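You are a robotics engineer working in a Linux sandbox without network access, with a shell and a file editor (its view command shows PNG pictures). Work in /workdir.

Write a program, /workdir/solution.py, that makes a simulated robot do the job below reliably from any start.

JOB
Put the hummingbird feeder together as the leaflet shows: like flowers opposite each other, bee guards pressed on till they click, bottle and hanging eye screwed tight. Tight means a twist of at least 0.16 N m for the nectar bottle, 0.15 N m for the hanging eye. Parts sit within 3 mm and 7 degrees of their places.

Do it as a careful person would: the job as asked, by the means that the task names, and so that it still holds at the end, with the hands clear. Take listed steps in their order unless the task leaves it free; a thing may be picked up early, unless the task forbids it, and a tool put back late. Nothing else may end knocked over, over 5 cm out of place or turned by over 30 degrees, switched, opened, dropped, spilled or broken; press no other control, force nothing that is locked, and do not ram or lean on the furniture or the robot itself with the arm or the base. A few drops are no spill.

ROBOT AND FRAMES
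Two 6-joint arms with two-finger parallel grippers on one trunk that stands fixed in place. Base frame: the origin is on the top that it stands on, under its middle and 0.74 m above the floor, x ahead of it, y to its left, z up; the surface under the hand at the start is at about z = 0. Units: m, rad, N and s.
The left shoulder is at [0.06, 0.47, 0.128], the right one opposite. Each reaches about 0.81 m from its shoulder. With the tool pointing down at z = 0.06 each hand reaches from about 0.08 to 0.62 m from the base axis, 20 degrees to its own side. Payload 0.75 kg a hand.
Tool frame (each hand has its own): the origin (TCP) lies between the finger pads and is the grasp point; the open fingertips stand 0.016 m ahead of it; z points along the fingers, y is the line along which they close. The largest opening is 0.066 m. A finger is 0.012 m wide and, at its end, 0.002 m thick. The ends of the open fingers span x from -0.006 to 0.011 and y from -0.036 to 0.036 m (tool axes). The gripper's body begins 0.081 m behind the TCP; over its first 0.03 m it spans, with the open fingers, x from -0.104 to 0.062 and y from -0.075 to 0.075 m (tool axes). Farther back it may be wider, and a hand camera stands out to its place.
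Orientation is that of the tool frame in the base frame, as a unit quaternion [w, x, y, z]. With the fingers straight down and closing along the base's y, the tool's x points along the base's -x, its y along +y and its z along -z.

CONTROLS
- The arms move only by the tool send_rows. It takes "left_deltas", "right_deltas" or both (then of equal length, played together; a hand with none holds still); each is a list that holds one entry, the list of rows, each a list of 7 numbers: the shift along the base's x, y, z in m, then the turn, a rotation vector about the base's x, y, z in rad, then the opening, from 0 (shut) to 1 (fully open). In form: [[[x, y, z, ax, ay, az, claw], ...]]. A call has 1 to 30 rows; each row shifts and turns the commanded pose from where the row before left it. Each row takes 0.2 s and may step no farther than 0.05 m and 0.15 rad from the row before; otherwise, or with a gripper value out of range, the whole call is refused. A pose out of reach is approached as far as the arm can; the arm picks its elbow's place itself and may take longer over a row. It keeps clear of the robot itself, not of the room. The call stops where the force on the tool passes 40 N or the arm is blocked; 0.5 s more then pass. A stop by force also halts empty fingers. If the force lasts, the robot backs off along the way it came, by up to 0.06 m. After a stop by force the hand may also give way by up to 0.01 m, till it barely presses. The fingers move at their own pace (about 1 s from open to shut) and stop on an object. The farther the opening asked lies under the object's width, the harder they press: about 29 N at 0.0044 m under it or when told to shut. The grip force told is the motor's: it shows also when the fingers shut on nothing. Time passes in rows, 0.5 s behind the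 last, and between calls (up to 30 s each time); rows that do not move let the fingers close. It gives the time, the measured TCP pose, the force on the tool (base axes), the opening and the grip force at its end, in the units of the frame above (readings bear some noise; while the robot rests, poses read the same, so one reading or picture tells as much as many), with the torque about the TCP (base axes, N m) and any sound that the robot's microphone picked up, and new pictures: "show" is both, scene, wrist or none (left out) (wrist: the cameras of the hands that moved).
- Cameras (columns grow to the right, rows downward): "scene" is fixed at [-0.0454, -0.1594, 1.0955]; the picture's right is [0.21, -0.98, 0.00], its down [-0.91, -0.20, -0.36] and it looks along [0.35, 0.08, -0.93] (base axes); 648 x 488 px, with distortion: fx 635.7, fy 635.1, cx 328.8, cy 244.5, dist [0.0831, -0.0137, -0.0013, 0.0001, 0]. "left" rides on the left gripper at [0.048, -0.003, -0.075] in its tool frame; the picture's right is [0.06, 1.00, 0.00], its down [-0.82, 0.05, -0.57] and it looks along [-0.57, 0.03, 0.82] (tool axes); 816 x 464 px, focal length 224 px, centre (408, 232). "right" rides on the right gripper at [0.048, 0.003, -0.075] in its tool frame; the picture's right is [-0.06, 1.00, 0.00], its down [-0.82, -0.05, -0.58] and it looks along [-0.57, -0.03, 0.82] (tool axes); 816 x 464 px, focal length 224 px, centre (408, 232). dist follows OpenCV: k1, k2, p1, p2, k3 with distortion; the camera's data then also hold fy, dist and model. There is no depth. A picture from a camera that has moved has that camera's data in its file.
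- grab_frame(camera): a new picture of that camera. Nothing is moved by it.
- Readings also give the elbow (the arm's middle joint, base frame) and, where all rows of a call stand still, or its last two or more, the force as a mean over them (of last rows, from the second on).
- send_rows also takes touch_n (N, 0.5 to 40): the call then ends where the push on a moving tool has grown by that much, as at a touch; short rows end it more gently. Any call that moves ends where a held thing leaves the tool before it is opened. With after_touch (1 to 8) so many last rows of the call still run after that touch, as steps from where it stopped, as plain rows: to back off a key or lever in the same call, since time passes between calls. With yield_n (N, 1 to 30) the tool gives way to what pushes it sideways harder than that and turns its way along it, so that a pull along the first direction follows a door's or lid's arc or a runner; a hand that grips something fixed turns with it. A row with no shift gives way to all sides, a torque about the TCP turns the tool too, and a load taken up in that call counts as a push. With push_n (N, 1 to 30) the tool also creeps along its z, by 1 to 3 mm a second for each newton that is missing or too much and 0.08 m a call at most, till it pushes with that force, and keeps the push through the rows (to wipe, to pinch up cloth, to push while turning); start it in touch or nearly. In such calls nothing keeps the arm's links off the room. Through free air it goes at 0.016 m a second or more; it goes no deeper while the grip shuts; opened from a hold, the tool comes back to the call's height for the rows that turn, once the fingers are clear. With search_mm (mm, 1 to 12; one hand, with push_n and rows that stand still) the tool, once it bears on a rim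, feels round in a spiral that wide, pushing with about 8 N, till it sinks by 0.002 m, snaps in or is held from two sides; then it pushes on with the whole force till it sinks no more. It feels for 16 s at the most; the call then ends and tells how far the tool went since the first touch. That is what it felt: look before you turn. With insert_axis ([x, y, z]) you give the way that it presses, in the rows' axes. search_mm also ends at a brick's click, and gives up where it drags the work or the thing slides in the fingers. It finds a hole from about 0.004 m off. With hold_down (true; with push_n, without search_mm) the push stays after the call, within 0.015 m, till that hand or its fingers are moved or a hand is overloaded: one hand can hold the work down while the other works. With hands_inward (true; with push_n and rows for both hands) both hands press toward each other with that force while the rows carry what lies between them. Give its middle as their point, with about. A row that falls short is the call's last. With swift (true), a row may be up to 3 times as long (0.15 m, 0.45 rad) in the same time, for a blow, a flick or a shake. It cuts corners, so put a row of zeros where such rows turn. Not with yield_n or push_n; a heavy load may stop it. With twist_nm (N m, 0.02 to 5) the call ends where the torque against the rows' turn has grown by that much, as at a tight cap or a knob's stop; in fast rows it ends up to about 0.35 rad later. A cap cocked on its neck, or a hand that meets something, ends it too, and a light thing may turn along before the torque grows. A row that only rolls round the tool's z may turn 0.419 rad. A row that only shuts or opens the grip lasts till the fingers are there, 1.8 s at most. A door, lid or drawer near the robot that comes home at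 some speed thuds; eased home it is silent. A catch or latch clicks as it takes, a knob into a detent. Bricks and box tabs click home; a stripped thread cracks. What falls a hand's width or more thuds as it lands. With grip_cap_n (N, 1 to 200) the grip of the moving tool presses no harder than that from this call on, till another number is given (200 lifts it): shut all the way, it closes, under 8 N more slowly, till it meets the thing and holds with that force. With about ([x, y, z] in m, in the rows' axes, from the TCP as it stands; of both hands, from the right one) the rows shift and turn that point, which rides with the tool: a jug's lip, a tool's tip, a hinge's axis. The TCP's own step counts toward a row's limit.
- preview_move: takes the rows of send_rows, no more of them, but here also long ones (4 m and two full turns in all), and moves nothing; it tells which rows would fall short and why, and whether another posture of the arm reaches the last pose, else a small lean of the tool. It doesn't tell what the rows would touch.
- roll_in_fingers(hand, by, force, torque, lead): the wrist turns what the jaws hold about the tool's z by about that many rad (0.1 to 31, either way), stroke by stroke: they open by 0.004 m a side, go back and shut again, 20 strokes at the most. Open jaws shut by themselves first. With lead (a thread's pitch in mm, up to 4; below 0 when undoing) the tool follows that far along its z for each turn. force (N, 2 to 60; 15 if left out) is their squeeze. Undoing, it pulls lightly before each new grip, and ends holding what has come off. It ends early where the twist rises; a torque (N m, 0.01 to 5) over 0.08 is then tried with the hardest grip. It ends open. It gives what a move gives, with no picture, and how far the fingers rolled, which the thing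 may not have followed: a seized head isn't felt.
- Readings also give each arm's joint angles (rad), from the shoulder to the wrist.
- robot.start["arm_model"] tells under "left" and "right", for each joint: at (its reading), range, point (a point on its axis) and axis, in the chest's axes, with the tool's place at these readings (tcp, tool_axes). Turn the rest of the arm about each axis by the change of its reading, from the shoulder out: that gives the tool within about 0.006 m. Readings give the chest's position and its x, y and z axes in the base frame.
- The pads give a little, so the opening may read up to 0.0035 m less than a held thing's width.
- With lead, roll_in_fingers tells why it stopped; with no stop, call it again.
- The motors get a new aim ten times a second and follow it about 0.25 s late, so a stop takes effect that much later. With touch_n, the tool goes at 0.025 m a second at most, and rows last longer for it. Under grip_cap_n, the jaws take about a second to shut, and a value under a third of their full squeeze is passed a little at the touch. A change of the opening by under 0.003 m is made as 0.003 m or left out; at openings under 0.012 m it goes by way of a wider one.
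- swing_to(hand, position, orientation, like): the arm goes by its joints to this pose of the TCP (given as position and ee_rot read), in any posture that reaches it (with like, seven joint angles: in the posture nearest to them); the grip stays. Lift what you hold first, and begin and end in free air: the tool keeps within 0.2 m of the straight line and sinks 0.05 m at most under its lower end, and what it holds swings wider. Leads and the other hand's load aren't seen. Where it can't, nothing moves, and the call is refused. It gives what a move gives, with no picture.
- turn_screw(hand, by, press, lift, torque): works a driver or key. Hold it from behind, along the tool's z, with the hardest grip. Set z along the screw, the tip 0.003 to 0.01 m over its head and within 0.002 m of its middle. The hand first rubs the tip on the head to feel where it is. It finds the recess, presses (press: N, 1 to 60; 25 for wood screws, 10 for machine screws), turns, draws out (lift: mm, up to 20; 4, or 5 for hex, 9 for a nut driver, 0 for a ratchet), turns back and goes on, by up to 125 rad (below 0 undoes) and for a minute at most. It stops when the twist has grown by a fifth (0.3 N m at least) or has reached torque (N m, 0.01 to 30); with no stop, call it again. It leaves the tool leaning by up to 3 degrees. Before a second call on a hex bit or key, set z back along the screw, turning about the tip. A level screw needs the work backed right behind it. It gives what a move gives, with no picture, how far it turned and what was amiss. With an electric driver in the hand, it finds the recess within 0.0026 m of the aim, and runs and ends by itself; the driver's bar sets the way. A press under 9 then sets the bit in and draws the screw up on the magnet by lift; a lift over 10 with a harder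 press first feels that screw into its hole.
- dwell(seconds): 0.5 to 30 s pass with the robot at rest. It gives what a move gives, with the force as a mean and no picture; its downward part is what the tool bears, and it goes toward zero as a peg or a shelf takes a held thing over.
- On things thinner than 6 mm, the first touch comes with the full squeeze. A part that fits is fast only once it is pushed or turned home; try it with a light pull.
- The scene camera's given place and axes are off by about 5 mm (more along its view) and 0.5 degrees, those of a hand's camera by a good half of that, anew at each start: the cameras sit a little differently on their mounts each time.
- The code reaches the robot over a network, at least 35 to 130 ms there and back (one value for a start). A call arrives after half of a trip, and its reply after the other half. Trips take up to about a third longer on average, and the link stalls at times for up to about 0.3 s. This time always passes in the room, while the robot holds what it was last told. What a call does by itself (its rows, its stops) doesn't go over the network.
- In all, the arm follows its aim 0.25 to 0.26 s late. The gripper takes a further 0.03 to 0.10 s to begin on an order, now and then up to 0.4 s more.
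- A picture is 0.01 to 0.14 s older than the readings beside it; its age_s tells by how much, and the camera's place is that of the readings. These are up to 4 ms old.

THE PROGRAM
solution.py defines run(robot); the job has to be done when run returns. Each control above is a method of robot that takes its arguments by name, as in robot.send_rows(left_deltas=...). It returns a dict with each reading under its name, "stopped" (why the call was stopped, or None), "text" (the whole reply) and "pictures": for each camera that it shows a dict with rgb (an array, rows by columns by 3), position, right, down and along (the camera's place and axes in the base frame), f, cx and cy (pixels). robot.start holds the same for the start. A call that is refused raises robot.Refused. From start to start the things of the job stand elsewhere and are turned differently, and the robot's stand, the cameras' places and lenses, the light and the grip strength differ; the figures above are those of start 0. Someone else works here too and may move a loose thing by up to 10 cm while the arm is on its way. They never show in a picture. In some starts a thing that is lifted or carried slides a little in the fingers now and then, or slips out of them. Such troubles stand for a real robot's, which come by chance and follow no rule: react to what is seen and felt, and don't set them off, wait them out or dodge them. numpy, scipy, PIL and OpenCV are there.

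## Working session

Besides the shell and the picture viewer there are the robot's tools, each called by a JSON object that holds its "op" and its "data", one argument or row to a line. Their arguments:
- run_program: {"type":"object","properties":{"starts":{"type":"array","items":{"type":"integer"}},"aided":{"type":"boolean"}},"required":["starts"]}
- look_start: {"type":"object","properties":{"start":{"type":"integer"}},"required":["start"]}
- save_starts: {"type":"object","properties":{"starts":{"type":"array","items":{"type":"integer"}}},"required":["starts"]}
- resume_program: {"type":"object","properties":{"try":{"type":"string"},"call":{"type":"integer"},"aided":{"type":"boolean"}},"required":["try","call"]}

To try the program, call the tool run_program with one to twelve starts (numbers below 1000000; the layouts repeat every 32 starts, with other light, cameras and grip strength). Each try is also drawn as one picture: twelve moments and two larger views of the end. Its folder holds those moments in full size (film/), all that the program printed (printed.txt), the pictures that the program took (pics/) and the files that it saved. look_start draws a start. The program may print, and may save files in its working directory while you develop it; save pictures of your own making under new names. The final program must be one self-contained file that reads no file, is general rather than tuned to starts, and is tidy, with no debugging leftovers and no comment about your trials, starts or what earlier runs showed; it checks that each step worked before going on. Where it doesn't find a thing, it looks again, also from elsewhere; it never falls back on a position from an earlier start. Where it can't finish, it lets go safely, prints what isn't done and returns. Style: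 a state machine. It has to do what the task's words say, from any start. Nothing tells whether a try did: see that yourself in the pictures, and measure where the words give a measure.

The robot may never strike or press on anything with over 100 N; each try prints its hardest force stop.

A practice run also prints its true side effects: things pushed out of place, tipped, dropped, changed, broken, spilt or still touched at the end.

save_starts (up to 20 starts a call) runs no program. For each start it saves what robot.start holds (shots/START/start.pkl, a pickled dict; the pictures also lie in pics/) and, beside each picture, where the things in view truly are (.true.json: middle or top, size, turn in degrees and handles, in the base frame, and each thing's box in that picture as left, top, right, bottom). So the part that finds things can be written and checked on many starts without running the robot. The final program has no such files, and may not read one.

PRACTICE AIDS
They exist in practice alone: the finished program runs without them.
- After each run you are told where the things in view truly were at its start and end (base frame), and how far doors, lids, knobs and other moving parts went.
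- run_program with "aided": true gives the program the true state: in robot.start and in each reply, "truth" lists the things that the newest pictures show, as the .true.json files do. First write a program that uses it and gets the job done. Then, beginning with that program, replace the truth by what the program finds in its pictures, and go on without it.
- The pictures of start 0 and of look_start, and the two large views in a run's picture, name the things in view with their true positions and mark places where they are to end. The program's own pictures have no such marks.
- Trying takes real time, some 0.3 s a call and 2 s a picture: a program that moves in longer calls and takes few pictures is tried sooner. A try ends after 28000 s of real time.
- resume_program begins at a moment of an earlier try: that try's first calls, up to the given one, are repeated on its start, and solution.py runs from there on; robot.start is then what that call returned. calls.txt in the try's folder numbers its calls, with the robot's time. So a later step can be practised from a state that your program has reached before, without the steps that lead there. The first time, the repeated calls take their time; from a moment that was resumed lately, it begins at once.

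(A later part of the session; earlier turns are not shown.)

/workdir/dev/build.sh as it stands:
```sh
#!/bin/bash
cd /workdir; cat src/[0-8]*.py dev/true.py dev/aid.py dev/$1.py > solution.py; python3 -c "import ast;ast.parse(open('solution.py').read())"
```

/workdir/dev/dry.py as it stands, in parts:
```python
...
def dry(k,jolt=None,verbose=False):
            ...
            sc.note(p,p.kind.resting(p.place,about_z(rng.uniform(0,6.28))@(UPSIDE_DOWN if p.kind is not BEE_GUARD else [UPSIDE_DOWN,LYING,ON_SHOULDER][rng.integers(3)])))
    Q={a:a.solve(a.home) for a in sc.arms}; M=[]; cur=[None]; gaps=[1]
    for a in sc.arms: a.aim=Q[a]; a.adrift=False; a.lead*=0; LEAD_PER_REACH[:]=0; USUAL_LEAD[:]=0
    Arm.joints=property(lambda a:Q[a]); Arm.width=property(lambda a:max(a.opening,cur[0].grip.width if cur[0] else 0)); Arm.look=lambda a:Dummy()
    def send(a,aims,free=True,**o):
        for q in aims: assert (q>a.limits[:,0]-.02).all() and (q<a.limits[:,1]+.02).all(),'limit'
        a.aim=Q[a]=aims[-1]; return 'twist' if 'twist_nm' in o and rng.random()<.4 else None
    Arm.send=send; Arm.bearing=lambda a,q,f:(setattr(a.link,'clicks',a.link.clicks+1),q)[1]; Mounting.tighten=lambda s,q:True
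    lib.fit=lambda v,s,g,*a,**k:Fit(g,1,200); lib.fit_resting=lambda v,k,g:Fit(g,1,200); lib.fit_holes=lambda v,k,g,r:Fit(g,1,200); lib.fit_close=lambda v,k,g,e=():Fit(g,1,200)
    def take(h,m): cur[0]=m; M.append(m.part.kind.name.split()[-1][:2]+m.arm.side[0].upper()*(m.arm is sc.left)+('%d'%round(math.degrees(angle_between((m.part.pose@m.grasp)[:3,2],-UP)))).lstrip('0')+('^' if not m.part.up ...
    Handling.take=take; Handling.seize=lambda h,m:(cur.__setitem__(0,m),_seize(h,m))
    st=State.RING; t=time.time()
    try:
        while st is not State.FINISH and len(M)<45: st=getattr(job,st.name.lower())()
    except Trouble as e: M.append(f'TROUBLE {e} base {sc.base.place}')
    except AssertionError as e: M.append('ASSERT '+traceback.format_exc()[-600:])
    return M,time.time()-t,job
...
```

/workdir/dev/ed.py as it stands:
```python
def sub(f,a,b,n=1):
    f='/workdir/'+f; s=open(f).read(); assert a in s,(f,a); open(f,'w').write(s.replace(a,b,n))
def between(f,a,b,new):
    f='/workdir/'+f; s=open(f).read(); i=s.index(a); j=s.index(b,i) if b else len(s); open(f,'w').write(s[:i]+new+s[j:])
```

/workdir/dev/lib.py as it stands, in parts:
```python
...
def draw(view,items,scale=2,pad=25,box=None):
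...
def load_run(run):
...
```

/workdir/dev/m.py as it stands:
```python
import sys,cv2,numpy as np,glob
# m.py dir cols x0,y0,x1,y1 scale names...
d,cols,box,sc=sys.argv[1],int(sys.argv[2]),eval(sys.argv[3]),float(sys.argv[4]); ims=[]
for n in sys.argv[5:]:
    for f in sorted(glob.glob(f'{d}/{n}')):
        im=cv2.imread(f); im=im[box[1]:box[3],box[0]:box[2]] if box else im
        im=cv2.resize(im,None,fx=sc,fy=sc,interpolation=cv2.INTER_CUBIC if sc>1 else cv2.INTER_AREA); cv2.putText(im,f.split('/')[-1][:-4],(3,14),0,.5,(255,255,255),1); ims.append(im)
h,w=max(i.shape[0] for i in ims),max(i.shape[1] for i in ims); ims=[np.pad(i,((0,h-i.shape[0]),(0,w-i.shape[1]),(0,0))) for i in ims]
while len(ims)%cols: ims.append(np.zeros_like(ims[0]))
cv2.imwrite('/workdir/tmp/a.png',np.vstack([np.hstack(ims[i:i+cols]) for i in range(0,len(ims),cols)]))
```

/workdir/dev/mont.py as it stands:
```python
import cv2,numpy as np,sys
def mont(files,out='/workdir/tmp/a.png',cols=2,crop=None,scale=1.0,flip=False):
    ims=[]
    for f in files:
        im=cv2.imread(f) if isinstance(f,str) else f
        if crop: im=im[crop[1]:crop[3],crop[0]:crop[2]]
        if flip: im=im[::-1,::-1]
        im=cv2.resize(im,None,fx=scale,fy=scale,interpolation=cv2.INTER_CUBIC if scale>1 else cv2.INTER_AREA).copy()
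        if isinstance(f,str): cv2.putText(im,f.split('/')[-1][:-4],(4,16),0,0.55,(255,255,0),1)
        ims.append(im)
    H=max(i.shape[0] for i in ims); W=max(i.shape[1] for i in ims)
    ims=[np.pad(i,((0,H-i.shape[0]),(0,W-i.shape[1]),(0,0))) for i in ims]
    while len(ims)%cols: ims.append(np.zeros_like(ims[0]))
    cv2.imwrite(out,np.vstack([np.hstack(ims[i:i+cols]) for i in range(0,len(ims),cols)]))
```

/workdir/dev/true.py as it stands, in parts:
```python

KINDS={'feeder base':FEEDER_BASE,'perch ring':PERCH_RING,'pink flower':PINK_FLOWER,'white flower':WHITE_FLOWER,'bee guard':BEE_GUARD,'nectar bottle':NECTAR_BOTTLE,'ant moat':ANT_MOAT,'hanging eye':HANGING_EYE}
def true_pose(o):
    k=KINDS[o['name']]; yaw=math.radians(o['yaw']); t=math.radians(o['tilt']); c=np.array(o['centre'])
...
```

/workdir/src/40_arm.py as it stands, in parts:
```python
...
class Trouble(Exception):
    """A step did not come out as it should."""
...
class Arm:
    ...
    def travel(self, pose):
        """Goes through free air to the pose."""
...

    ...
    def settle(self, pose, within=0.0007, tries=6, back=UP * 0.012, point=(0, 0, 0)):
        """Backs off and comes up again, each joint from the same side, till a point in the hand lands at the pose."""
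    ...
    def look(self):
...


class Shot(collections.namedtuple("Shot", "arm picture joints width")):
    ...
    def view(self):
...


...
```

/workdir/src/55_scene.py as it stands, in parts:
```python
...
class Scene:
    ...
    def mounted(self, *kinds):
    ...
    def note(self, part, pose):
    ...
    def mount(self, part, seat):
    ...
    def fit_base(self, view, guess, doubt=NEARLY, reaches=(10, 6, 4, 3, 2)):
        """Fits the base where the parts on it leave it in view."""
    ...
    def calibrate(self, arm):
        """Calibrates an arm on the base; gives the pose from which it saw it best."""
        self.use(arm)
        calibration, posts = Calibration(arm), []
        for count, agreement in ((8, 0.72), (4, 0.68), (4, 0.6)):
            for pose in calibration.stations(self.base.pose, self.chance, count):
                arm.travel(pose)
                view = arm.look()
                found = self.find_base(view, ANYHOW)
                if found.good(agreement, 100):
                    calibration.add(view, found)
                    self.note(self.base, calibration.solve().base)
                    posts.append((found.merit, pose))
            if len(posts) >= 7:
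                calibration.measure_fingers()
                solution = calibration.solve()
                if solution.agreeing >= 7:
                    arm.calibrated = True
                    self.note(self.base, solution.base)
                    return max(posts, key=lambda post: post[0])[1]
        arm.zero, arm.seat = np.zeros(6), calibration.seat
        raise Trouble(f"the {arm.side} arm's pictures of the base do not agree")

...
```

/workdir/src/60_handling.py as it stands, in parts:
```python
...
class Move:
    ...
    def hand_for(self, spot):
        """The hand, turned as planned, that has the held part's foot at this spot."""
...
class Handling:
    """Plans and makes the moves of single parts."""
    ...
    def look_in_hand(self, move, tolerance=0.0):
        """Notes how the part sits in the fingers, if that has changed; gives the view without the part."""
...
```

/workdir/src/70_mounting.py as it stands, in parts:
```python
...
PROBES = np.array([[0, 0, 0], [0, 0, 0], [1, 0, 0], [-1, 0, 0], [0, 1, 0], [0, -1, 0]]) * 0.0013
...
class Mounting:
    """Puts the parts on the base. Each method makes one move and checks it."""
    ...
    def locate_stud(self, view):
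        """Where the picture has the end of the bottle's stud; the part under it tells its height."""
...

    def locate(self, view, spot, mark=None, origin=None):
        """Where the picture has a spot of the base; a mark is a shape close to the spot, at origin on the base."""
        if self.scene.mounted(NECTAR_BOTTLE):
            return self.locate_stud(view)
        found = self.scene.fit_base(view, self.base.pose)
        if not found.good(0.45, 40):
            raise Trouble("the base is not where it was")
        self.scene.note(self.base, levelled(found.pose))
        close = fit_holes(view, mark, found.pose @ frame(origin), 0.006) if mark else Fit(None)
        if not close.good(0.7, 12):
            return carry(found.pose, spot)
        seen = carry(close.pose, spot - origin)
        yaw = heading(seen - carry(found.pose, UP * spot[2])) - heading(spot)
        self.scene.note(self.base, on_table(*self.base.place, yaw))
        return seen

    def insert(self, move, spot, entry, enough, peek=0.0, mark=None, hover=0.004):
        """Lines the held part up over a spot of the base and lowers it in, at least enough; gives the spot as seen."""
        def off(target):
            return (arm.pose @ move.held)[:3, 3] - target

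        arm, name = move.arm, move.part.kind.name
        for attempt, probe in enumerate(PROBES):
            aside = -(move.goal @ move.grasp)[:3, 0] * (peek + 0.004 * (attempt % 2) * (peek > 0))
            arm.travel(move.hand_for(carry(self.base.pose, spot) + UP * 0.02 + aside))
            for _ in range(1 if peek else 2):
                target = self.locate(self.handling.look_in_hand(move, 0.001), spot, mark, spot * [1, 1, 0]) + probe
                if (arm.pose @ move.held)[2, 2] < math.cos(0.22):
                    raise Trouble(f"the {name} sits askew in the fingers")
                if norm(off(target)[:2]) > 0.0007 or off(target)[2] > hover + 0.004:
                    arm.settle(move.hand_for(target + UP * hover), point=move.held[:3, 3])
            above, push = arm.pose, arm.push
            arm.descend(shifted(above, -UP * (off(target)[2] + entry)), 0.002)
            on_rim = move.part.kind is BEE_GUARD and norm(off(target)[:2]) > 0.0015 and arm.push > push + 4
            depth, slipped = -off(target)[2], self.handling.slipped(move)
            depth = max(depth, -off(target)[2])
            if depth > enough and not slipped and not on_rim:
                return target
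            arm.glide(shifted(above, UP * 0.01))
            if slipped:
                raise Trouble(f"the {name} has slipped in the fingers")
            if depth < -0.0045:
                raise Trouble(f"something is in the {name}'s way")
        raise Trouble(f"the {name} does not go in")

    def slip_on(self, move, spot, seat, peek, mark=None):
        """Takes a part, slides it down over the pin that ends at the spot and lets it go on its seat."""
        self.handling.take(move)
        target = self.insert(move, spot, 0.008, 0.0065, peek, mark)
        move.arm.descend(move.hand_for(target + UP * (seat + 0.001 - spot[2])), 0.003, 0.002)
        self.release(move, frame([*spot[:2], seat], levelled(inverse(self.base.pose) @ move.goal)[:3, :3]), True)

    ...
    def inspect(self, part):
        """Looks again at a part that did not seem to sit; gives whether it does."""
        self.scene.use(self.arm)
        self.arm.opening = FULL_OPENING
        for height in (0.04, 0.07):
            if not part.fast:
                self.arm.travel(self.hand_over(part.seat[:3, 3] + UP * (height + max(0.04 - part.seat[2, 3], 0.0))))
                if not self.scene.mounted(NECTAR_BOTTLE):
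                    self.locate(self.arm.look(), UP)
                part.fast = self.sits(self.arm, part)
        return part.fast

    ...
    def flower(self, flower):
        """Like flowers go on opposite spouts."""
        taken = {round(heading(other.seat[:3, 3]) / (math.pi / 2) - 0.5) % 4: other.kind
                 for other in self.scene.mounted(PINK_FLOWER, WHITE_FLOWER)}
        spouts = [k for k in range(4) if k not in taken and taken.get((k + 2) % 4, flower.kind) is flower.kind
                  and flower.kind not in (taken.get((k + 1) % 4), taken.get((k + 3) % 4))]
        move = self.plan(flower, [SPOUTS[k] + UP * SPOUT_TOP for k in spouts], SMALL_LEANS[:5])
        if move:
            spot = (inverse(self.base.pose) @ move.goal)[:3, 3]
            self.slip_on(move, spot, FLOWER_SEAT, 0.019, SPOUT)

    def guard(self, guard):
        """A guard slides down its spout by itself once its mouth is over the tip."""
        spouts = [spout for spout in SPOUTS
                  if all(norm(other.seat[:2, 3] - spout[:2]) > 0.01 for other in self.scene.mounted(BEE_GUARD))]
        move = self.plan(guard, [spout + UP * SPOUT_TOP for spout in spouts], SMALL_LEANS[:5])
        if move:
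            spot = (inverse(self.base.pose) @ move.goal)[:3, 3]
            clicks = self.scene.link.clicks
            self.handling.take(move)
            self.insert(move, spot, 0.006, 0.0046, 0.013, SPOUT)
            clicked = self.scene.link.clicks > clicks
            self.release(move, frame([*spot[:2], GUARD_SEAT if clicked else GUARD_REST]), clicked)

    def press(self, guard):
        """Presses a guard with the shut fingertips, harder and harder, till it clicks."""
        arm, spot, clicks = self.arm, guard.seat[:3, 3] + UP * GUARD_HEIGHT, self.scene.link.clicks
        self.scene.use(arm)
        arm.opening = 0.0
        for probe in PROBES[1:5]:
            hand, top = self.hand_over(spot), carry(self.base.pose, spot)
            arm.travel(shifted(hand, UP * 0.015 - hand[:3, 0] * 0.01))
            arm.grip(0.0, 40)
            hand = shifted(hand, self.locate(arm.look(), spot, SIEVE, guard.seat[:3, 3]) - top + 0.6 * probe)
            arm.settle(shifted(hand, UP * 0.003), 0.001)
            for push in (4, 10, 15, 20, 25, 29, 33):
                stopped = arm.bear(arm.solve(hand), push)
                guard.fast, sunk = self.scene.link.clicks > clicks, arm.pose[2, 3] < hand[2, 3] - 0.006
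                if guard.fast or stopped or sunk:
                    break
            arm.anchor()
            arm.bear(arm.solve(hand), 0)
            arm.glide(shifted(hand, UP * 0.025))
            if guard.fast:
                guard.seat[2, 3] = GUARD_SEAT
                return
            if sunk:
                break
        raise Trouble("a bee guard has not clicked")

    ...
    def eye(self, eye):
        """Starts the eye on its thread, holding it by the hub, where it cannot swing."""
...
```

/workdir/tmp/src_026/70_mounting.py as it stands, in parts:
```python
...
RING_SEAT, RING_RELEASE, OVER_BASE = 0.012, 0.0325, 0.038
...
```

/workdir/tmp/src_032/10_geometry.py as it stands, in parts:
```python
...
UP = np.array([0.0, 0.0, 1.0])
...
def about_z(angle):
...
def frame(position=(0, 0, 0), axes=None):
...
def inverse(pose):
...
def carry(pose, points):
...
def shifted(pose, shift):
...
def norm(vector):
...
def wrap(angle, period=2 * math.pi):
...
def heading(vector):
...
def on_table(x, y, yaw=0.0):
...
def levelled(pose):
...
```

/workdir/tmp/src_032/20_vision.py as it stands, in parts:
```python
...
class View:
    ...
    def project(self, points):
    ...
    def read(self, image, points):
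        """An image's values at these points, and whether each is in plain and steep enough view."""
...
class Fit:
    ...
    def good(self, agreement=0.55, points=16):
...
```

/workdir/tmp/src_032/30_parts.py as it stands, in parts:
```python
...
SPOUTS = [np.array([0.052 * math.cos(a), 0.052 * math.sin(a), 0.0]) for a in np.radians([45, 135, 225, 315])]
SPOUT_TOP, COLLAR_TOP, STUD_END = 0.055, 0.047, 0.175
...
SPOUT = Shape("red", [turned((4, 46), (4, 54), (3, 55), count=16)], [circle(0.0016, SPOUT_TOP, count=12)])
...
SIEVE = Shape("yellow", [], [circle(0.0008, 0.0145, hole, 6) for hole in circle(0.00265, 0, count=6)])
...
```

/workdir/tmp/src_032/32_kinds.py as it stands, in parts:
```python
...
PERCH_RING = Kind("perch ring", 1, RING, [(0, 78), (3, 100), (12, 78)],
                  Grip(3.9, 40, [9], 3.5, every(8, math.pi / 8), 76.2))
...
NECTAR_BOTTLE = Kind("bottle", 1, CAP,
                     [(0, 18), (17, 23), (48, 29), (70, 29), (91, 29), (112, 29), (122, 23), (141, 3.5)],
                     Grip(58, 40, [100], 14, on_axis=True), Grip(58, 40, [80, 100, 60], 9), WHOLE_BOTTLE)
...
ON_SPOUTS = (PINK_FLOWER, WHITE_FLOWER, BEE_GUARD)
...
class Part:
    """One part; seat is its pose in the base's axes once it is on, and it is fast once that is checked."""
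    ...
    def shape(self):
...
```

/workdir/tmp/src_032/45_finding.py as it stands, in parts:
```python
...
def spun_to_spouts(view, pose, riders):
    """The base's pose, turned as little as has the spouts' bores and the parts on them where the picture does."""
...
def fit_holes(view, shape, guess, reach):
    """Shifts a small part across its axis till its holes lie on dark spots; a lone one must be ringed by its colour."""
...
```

View /workdir/tmp/a.png

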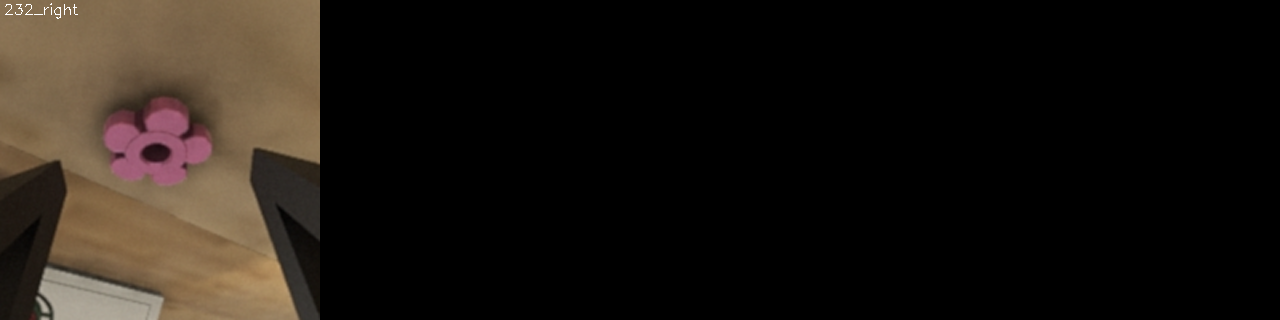

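```bash
cd /workdir; cat > dev/pm.py <<'EOF'
# pm.py run cols box scale calls... : montage by call number for unaided runs
import sys,glob,os,subprocess
run=sys.argv[1]; d=f'/workdir/runs/{run}'
calls=[int(l.split()[0]) for l in open(d+'/calls.txt') if 'grab_frame' in l]
pics=sorted((os.path.basename(f) for f in glob.glob(d+'/pics/*.png') if not os.path.basename(f).startswith('000')),key=lambda s:int(s.split('_')[0]))
assert len(pics)==len(calls),(len(pics),len(calls))
M=dict(zip(calls,pics)); want=[]
for a in sys.argv[5:]:
    lo,hi=(a.split('-')*2)[:2]; want+=[c for c in calls if int(lo)<=c<=int(hi)]
print([(c,M[c]) for c in want])
subprocess.run(['python3','/workdir/dev/m.py',d+'/pics',*sys.argv[2:5],*[M[c] for c in want]])
EOF
python3 dev/pm.py 032_start196 4 "(310,90,510,290)" 1.6 218-263 321-335 476-479
```

```text
[(218, '254_right.png'), (223, '259_right.png'), (225, '261_right.png'), (229, '266_right.png'), (232, '269_right.png'), (235, '272_right.png'), (249, '287_right.png'), (263, '301_right.png'), (321, '363_right.png'), (335, '377_right.png'), (476, '525_right.png'), (479, '528_right.png')]
```

View /workdir/tmp/a.png

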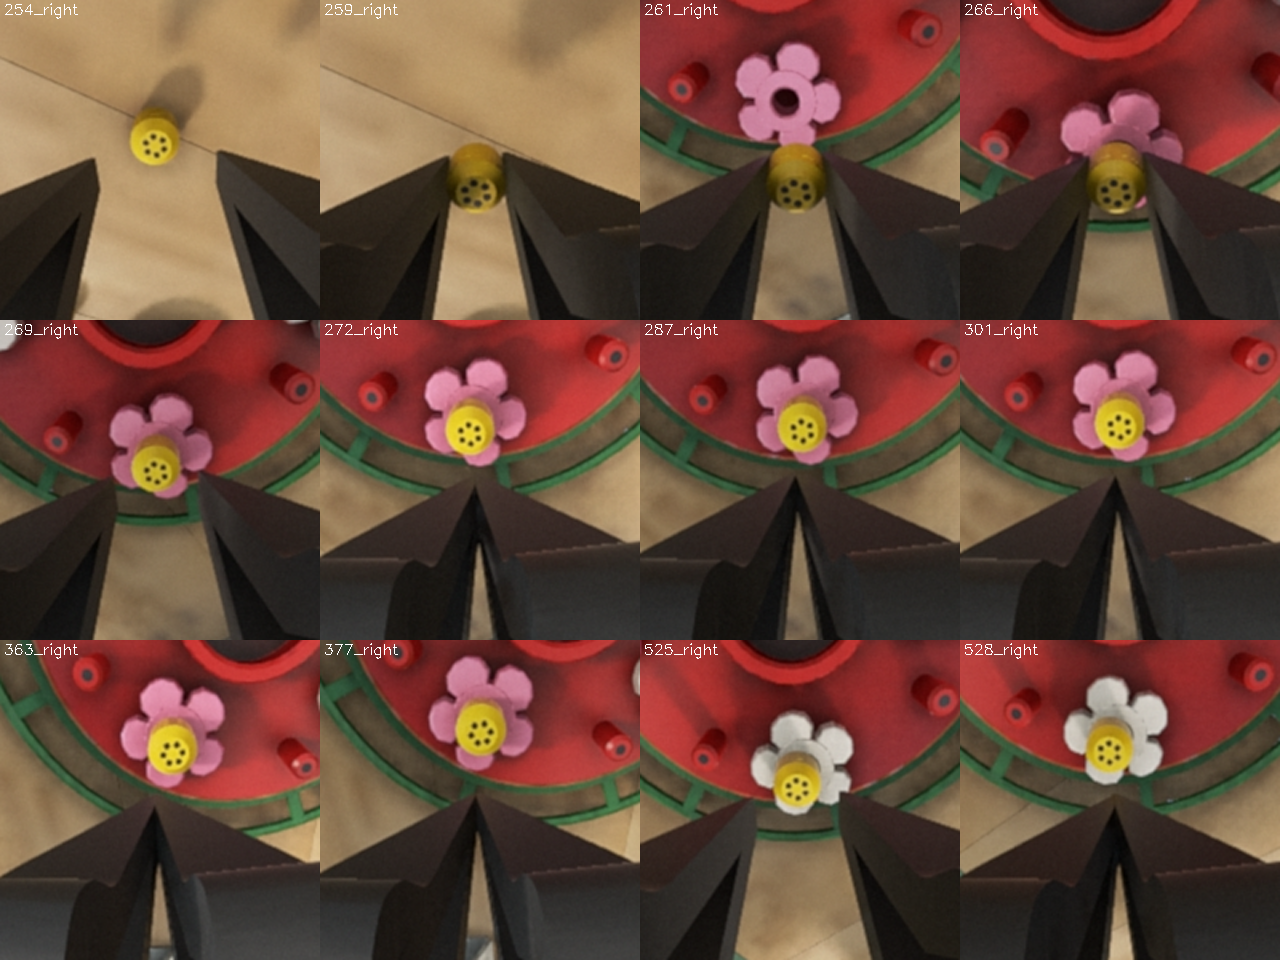

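```bash
cd /workdir; python3 dev/pm.py 032_start196 4 "(208,0,608,300)" 0.8 83-111 136-166
```

```text
[(83, '104_left.png'), (86, '108_right.png'), (88, '110_right.png'), (93, '116_right.png'), (95, '118_right.png'), (100, '124_right.png'), (102, '126_right.png'), (104, '129_right.png'), (111, '137_left.png'), (136, '165_right.png'), (138, '167_right.png'), (144, '173_right.png'), (146, '176_right.png'), (150, '180_right.png'), (154, '184_right.png'), (156, '187_right.png'), (158, '189_right.png'), (164, '195_right.png'), (166, '197_right.png')]
```

View /workdir/tmp/a.png

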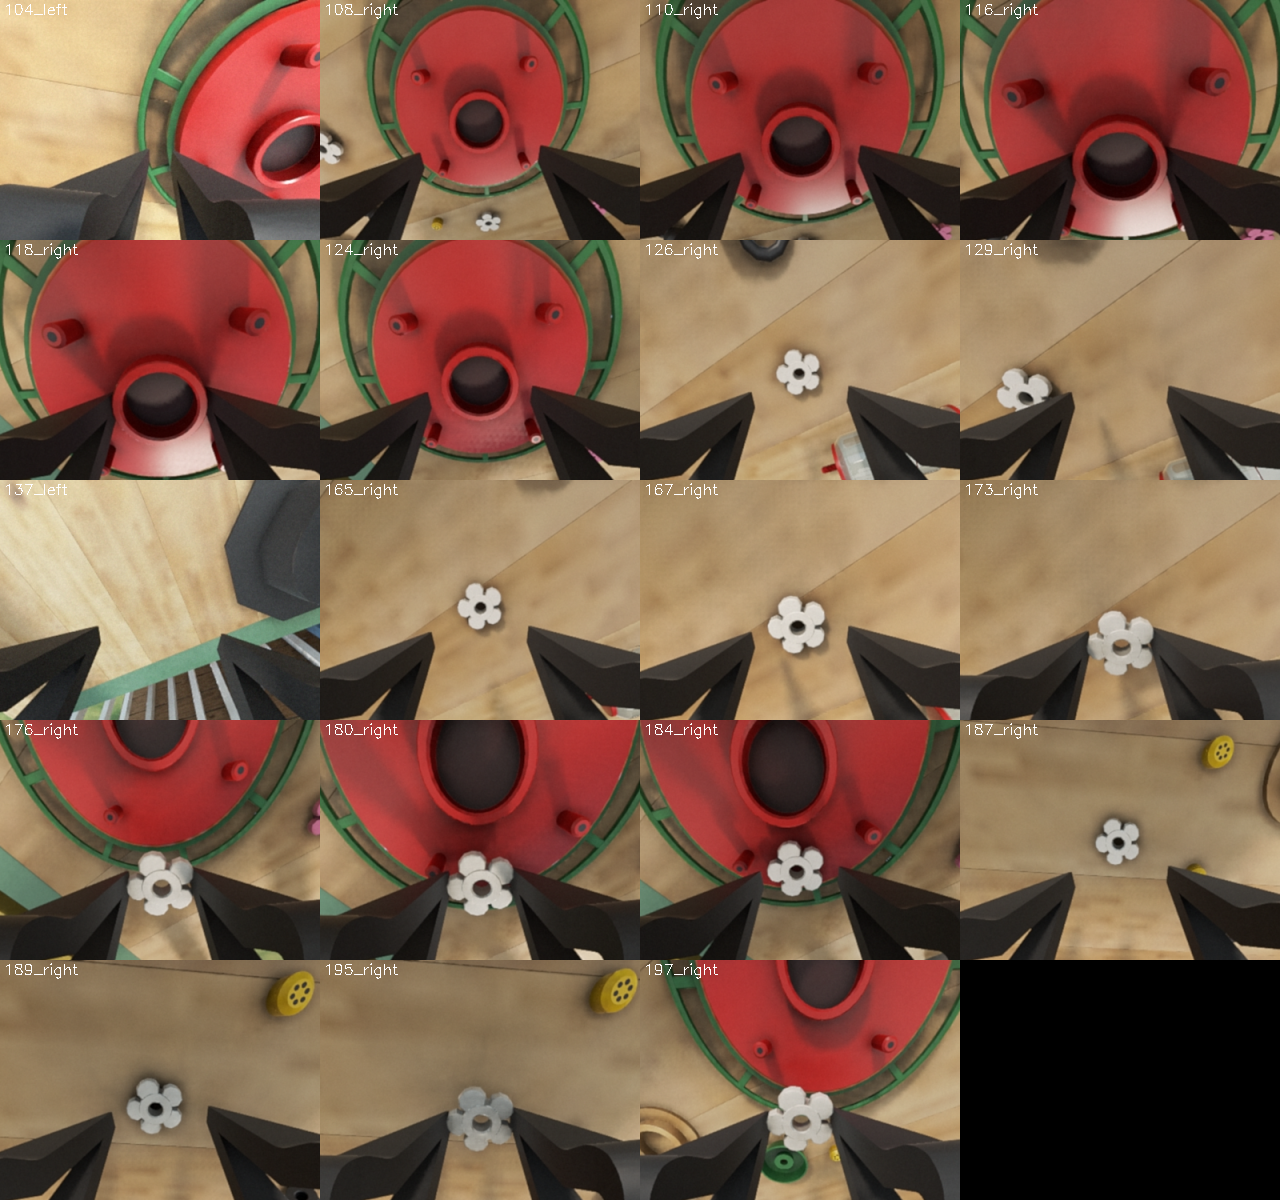

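```bash
cd /workdir; python3 dev/pm.py 032_start196 3 None 0.52 124-134; cat runs/0{28,29,31}_*/log.txt | grep -o "fit spout [0-9.]*/" | sort | uniq -c; sed -n 1,60p dev/lib.py | cut -c1-220
```

```text
[(124, '151_right.png'), (126, '153_right.png'), (128, '156_right.png'), (130, '158_right.png'), (132, '160_right.png'), (134, '162_right.png')]
      1 fit spout 0.00/
      2 fit spout 0.17/
      3 fit spout 0.33/
      5 fit spout 0.42/
      6 fit spout 0.50/
      4 fit spout 0.58/
      2 fit spout 0.67/
      2 fit spout 0.75/
      1 fit spout 0.83/
      1 fit spout 0.92/
    293 fit spout 1.00/
import glob,pickle,json,sys
sys.path.insert(0,'/workdir/dev')
from mont import mont
for _f in sorted(glob.glob('/workdir/src/[0-8]*.py')): exec(compile(open(_f).read(),_f,'exec'))
np.set_printoptions(precision=4, suppress=True, linewidth=200)
from scipy.optimize import least_squares
def campose(p): return frame(p['position'],Rotation.from_matrix(np.array([p['right'],p['down'],p['along']]).T).as_matrix())
def toolpose(r,h):
    w,x,y,z=r[h+'_ee_rot']; return frame(r[h+'_position'],Rotation.from_quat([x,y,z,w]).as_matrix())
def draw(view,items,scale=2,pad=25,box=None):
    im=cv2.resize(np.clip(view.rgb,0,255).astype(np.uint8)[:,:,::-1],None,fx=scale,fy=scale,interpolation=cv2.INTER_CUBIC); U=[]
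    for shape,pose in items:
        P,n,r=view.contour(shape,pose); u=view.project(carry(pose,P)); U.append(u)
        for w in u: cv2.circle(im,tuple(np.round((w+.5)*scale*8-4).astype(int)),5,(255,255,0),-1,cv2.LINE_AA,3)
    U=np.vstack(U)
    if box is None:
        if not len(U): return im[:50,:50]
        box=np.r_[np.maximum(U.min(0)-pad,0),U.max(0)+pad]
    b=(np.array(box)*scale).astype(int); return im[b[1]:b[3],b[0]:b[2]]
def sq(im,n=380):
    s=n/max(im.shape[:2]); return cv2.resize(im,None,fx=s,fy=s,interpolation=cv2.INTER_AREA if s<1 else cv2.INTER_CUBIC)
def refine_shape(make,s0,free,views,poses,doubt,reaches=(4,3,2,2),sig=3.0):
    """views with poses; optimise shape params (mm). Correspondences by nearest model vertex pairs."""
    s=dict(s0)
    for reach in reaches:
        sh=make(s); H=np.zeros((len(free),)*2); g=np.zeros(len(free))
        for i,v in enumerate(views):
            f=fit(v,sh,poses[i],doubt,(reach,2)); poses[i]=f.pose
            if not f.good(0.4): continue
            P,n,r=v.contour(sh,f.pose); u=v.project(carry(f.pose,P)); o,ok=v.edges(sh.colour,u,n,r,reach)
            P,n,u,o=P[ok],n[ok],u[ok],o[ok]
            allv=np.vstack(list(sh.solids)+list(sh.holes)); k=np.argmin(((P[:,None]-allv[None])**2).sum(-1),1)
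            J=[]
            for nm in free:
                s2=make(dict(s,**{nm:s[nm]+0.01})); d=(np.vstack(list(s2.solids)+list(s2.holes))-allv)[k]
                J.append(np.sum((v.project(carry(f.pose,P+d))-u)*n,1)/0.01)
            mv=[np.broadcast_to(a,P.shape) for a in np.eye(3)]+[np.cross(a,P) for a in np.eye(3)]
            Jp=np.stack([np.sum((v.project(carry(f.pose,P+1e-5*m))-u)*n,1)/1e-5 for m in mv],1); J=np.stack(J,1)
            w=1/(1+(o/(reach/2))**2)**2
            A=np.linalg.inv(Jp.T@(Jp*w[:,None])+np.diag(1/np.square(doubt))); Bm=J.T@(Jp*w[:,None])
            H+=J.T@(J*w[:,None])-Bm@A@Bm.T; g+=J.T@(w*o)-Bm@A@(Jp.T@(w*o))
        d=np.linalg.solve(H+np.eye(len(free))/sig**2,g+np.array([s0[n]-s[n] for n in free])/sig**2)
        for nm,x in zip(free,d): s[nm]+=x
    sd=np.sqrt(np.diag(np.linalg.inv(H+np.eye(len(free))/sig**2)))
    print({n:'%.2f+-%.2f'%(s[n],e) for n,e in zip(free,sd)})
    return s
exec(open('/workdir/dev/true.py').read())
class FakeRobot:
    def __init__(s,k): s.start=pickle.load(open(f'/workdir/shots/{k}/start.pkl','rb'))
def true_things(k):
    T=[]
    for c in ('scene','left','right'):
        for o in json.load(open(f'/workdir/shots/{k}/pics/000_{c}.true.json'))['things']:
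            if not any(p['name']==o['name'] and p['centre']==o['centre'] for p in T): T.append(o)
    return T
def offline(k):
    sc=Scene(FakeRobot(k)); furnish_scene(sc,true_things(k)); return sc,Handling(sc)
from PIL import Image
def load_run(run):
    k=int(run.split('start')[1])%32; d=pickle.load(open(f'/workdir/runs/{run}/rec.pkl','rb')); sc=Scene(FakeRobot(k))
```

View /workdir/tmp/a.png

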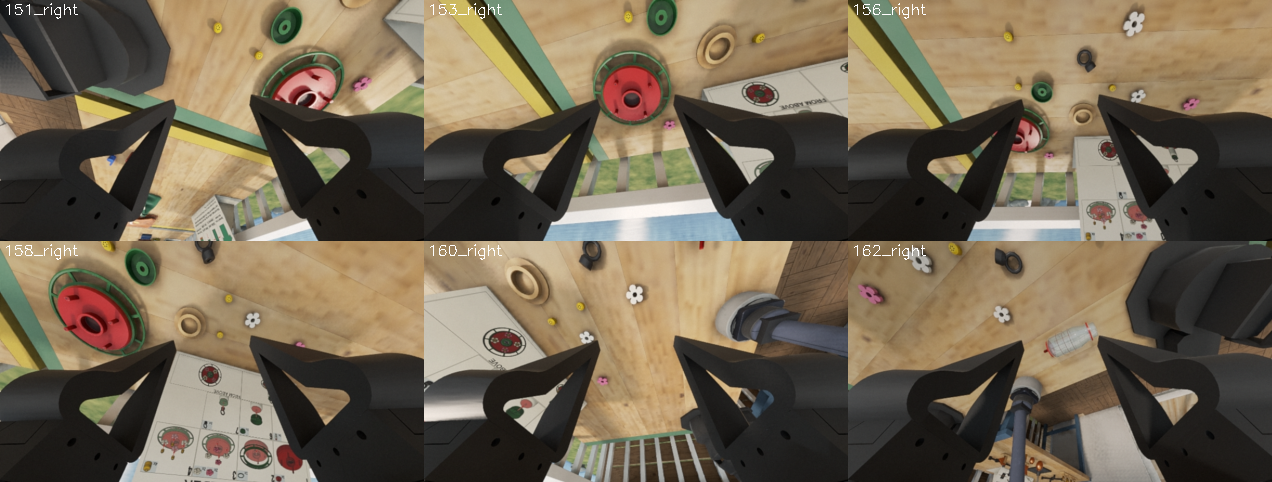

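```bash
cd /workdir/dev; sed -n 60,80p lib.py | cut -c1-250; cat > sp.py <<'EOF'
from lib import *
import re,os
ims=[]
for f in sorted(glob.glob('../runs/0*/log.txt')):
    run=f.split('/')[2]
    if int(run[:3]) not in (28,29,31): continue
    L=open(f).read(); bad=[int(m[1]) for m in re.finditer(r'#(\d+) +fit spout (\S+)/',L) if float(m[2])<.7]
    if not bad: continue
    sc,d,shot=load_run(run)
    for n in bad:
        F=[x for x in d['FITS'] if x[0]==n and x[1]=='red']; base,mark=F[-2][3],F[-1][2]
        v=shot(n).view(); T=[o for o in d['SHOTS'][n]['truth'] if o['name']=='feeder base']
        e=lambda P:round(math.degrees(wrap(heading(P[:3,0])-math.radians(T[0]['yaw']),math.pi/2))) if T else None
        sp=spun_to_spouts(v,base,[])
        print(run,n,'yaw err',e(base),'spun',e(sp),'%.2f'%F[-1][4],[round(fit_holes(v,SPOUT,base@frame(s),.006).agreement,1) for s in SPOUTS])
        c=v.project(carry(mark,UP*SPOUT_TOP)); im=draw(v,[(SPOUT,mark)],3,box=np.r_[c-35,c+35]); ims.append(im)
h=min(i.shape[0] for i in ims); w=min(i.shape[1] for i in ims); ims=[i[:h,:w] for i in ims]
while len(ims)%6: ims.append(ims[0]*0)
cv2.imwrite('../tmp/a.png',np.vstack([np.hstack(ims[i:i+6]) for i in range(0,len(ims),6)]))
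EOF
python3 sp.py
```

```text
    k=int(run.split('start')[1])%32; d=pickle.load(open(f'/workdir/runs/{run}/rec.pkl','rb')); sc=Scene(FakeRobot(k))
    for a in sc.arms:
        if a.side in d['CAL']: a.zero,a.seat=d['CAL'][a.side]; a.calibrated=True
    names=sorted((f for f in glob.glob(f'/workdir/runs/{run}/pics/*.png') if not f.split('/')[-1].startswith('000')),key=lambda f:int(f.split('/')[-1].split('_')[0]))
    files=dict(zip(sorted(d['SHOTS']),names)); assert len(names)==len(d['SHOTS']),(len(names),len(d['SHOTS']))
    def shot(n):
        s=d['SHOTS'][n]; return Shot(sc.left if s['side']=='left' else sc.right,dict(rgb=np.array(Image.open(files[n]).convert('RGB')),f=s['f'],cx=s['cx'],cy=s['cy']),s['q'],s['w'])
    return sc,d,shot
028_start100 188 yaw err 1 spun 1 0.42 [np.float64(1.0), np.float64(0.0), np.float64(1.0), np.float64(0.3)]
028_start100 279 yaw err 2 spun 2 0.58 [np.float64(1.0), np.float64(1.0), np.float64(1.0), np.float64(0.0)]
028_start105 169 yaw err -1 spun -1 0.58 [np.float64(0.2), np.float64(0.0), np.float64(1.0), np.float64(1.0)]
028_start107 243 yaw err -1 spun -1 0.58 [np.float64(0.0), np.float64(1.0), np.float64(0.8), np.float64(0.0)]
028_start109 174 yaw err 0 spun -6 0.50 [np.float64(0.0), np.float64(1.0), np.float64(0.4), np.float64(0.0)]
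028_start98 246 yaw err 7 spun 1 0.42 [np.float64(0.8), np.float64(0.9), np.float64(1.0), np.float64(0.8)]
028_start98 253 yaw err 10 spun 1 0.33 [np.float64(0.4), np.float64(0.8), np.float64(1.0), np.float64(0.3)]
028_start98 261 yaw err 10 spun 2 0.17 [np.float64(1.0), np.float64(1.0), np.float64(1.0), np.float64(0.4)]
029_start132 207 yaw err 1 spun 1 0.33 [np.float64(1.0), np.float64(0.0), np.float64(1.0), np.float64(0.2)]
029_start133 205 yaw err 1 spun 1 0.50 [np.float64(1.0), np.float64(0.8), np.float64(1.0), np.float64(0.0)]
029_start144 149 yaw err -1 spun 1 0.42 [np.float64(0.7), np.float64(0.0), np.float64(1.0), np.float64(0.7)]
029_start147 162 yaw err 2 spun 2 0.42 [np.float64(0.7), np.float64(0.8), np.float64(0.5), np.float64(0.0)]
029_start147 238 yaw err 1 spun 1 0.33 [np.float64(1.0), np.float64(0.4), np.float64(0.8), np.float64(0.0)]
031_start149 134 yaw err 0 spun 0 0.50 [np.float64(1.0), np.float64(0.7), np.float64(0.7), np.float64(0.0)]
031_start149 198 yaw err 1 spun 8 0.42 [np.float64(0.6), np.float64(0.0), np.float64(0.7), np.float64(0.5)]
031_start150 193 yaw err 0 spun 0 0.17 [np.float64(0.0), np.float64(1.0), np.float64(0.5), np.float64(0.8)]
031_start154 160 yaw err 0 spun 2 0.50 [np.float64(1.0), np.float64(1.0), np.float64(0.0), np.float64(0.0)]
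031_start155 203 yaw err 0 spun 0 0.50 [np.float64(1.0), np.float64(0.0), np.float64(1.0), np.float64(1.0)]
031_start156 129 yaw err 0 spun 0 0.67 [np.float64(0.9), np.float64(0.0), np.float64(0.0), np.float64(1.0)]
031_start157 206 yaw err -1 spun -1 0.58 [np.float64(0.8), np.float64(0.0), np.float64(1.0), np.float64(1.0)]
031_start157 227 yaw err -1 spun -1 0.50 [np.float64(1.0), np.float64(0.9), np.float64(1.0), np.float64(0.0)]
031_start158 157 yaw err -1 spun -1 0.67 [np.float64(1.0), np.float64(1.0), np.float64(0.2), np.float64(0.0)]
031_start164 177 yaw err 1 spun 1 0.00 [np.float64(1.0), np.float64(0.0), np.float64(1.0), np.float64(0.0)]
```

View /workdir/tmp/a.png

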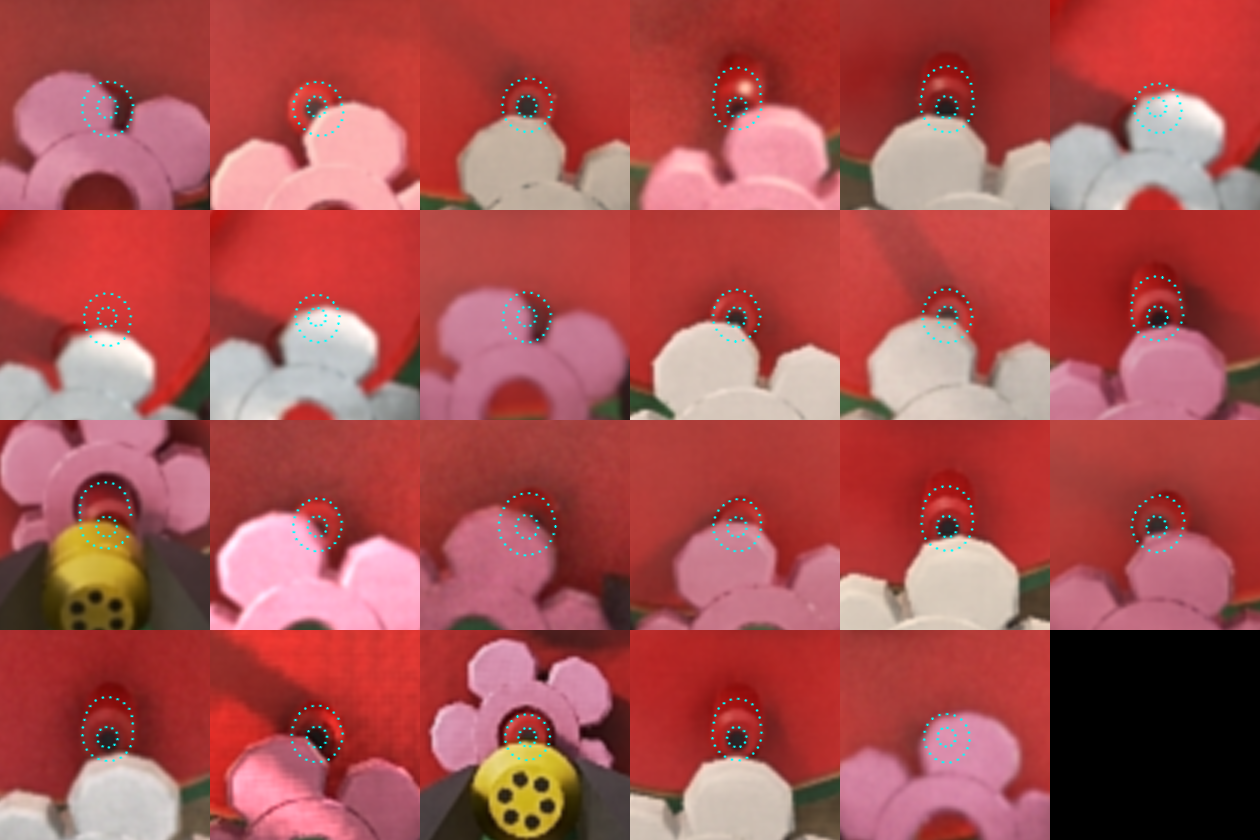

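```bash
cd /workdir; cat > tmp/p.py <<'EOF'
import sys; sys.path.insert(0,'/workdir/dev')
from ed import sub, between
f='src/70_mounting.py'
between(f,'    def locate(self, view, spot, mark','            above, push = arm.pose','''    def base_in(self, view):
        """The base's pose as a picture has it."""
        found = self.scene.fit_base(view, self.base.pose)
        if not found.good(0.45, 40):
            raise Trouble("the base is not where it was")
        self.scene.note(self.base, levelled(found.pose))
        return found.pose

    def locate(self, view, spot):
        """Where the picture has a spot of the base or, once the bottle is on, the end of its stud."""
        return self.locate_stud(view) if self.scene.mounted(NECTAR_BOTTLE) else carry(self.base_in(view), spot)

    def locate_mark(self, view, spot, mark, origin):
        """Where the picture has a spot of the base, by a shape that stands under it at origin; None if none shows."""
        base = self.base_in(view)
        for pose in (base, spun_to_spouts(view, base, self.scene.mounted(*ON_SPOUTS))):
            close = fit_holes(view, mark, pose @ frame(origin), 0.006)
            if close.good(0.7, 12):
                seen = carry(close.pose, spot - origin)
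                yaw = heading(seen - carry(base, UP * spot[2])) - heading(spot)
                self.scene.note(self.base, on_table(*self.base.place, yaw))
                return seen
        return None

    def peek_at(self, move, spot, peek):
        """Where a spot is seen past the held part, which is held back by peek, and farther if it covers a spout."""
        for back in peek + np.array([0.0, 0.007, 0.014, 0.007]):
            expected = carry(self.base.pose, spot)
            move.arm.travel(move.hand_for(expected + UP * 0.02 - (move.goal @ move.grasp)[:3, 0] * back))
            view = self.handling.look_in_hand(move, 0.001)
            if move.part.kind not in ON_SPOUTS:
                return self.locate(view, spot)
            seen = self.locate_mark(view, spot, SPOUT, spot * [1, 1, 0])
            if seen is not None and norm(seen - expected) < 0.015:
                return seen
        raise Trouble(f"the spout for the {move.part.kind.name} is not to be seen")

    def insert(self, move, spot, entry, enough, peek=0.0, hover=0.004):
        """Lines the held part up over a spot of the base and lowers it in, at least enough; gives the spot as seen."""
        def off(target):
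            return (arm.pose @ move.held)[:3, 3] - target

        def line_up(target):
            if (arm.pose @ move.held)[2, 2] < math.cos(0.22):
                raise Trouble(f"the {name} sits askew in the fingers")
            if norm(off(target)[:2]) > 0.0007 or off(target)[2] > hover + 0.004:
                arm.settle(move.hand_for(target + UP * hover), point=move.held[:3, 3])

        arm, name = move.arm, move.part.kind.name
        for attempt, probe in enumerate(PROBES):
            target = self.peek_at(move, spot, peek + 0.004 * (attempt % 2) * (peek > 0)) + probe
            line_up(target)
            if not peek:
                target = self.locate(self.handling.look_in_hand(move, 0.001), spot) + probe
                line_up(target)
''')
sub(f,'def slip_on(self, move, spot, seat, peek, mark=None):','def slip_on(self, move, spot, seat, peek):')
sub(f,'0.008, 0.0065, peek, mark)','0.008, 0.0065, peek)')
sub(f,'FLOWER_SEAT, 0.019, SPOUT)','FLOWER_SEAT, 0.022)')
sub(f,'0.0046, 0.013, SPOUT)','0.0046, 0.014)')
sub(f,'''                    self.locate(self.arm.look(), UP)
''','''                    self.base_in(self.arm.look())
''')
sub(f,'''            hand = shifted(hand, self.locate(arm.look(), spot, SIEVE, guard.seat[:3, 3]) - top + 0.6 * probe)
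''','''            view = arm.look()
            seen = self.locate_mark(view, spot, SIEVE, guard.seat[:3, 3])
            hand = shifted(hand, (self.locate(view, spot) if seen is None else seen) - top + 0.6 * probe)
''')
sub('dev/dry.py','lib.fit_close=','lib.spun_to_spouts=lambda v,p,r:p; lib.fit_close=')
EOF
python3 tmp/p.py; awk 'length>120{print FILENAME":"FNR}' src/*.py; cd dev; export OMP_NUM_THREADS=1; bash dry2.sh "[0]" 19 | tail -4
cat > sp2.py <<'EOF'
# wrong-yaw test of locate_mark on recorded peeks of flowers
from lib import *
import re,os,collections
res=collections.Counter(); rng=np.random.default_rng(0)
for f in sorted(glob.glob('../runs/031*/log.txt')):
    run=f.split('/')[2]; L=open(f).read()
    t=[int(m[1]) for m in re.finditer(r'#(\d+) TAKE \w+ flower',L)][:1]
    n=[int(m[1]) for m in re.finditer(r'#(\d+) +fit spout (\S+)/',L) if int(m[1])>t[0]][0]
    sc,d,shot=load_run(run); F=[x for x in d['FITS'] if x[0]==n and x[1]=='red']; base,mark=F[-2][3],F[-1][3]
    o=(inverse(base)@mark)[:3,3]; k=min(range(4),key=lambda k:norm(SPOUTS[k][:2]-o[:2])); v=shot(n).view()
    m=Mounting(sc,Handling(sc)); sc.mount(Part(PERCH_RING,np.eye(4)),frame(UP*RING_SEAT)); out=[]
    for e in (0,8,-12,20,-30,40):
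        sc.note(sc.base,levelled(base)@frame(axes=about_z(math.radians(e))))
        s=m.locate_mark(v,SPOUTS[k]+UP*SPOUT_TOP,SPOUT,SPOUTS[k])
        out.append(None if s is None else round(norm(s-carry(mark,UP*SPOUT_TOP))*1000,1))
    print(run,'%.2f'%F[-1][4],out)
EOF
python3 sp2.py
```

```text
moves 16.5 18
7 0 10 2s riL bo10> TROUBLE no loose bee guard is to be seen base [ 0.187 -0.019]
moves 15.6875 18
031_start148 1.00 [0.1, 0.3, 0.2, 0.2, 0.2, 0.2]
031_start149 0.50 [None, None, None, None, None, None]
031_start150 1.00 [0.2, 0.2, 0.3, 0.2, 0.3, 0.3]
031_start151 1.00 [0.3, 0.3, 0.3, 0.3, 0.3, 0.3]
031_start152 1.00 [0.2, 0.3, 0.2, 0.3, 0.3, 0.3]
031_start154 0.50 [0.3, 0.4, 0.5, 0.5, 0.5, 0.5]
031_start155 1.00 [0.3, 0.3, 0.3, 0.3, 0.3, 0.3]
031_start156 0.67 [0.3, 0.2, 0.3, 0.3, 0.3, 0.3]
031_start157 1.00 [0.3, 0.5, 0.5, 0.5, 0.5, 0.5]
031_start158 0.67 [0.4, 0.3, 0.4, 0.3, 0.3, 0.4]
031_start164 1.00 [0.3, 0.2, 0.2, 0.2, 0.1, 0.1]
031_start167 1.00 [0.2, 0.4, 0.3, 0.3, 0.4, 0.3]
```

```bash
cd /workdir; bash dev/build.sh full; cp -r src tmp/src_033
```

```text
(no output)
```

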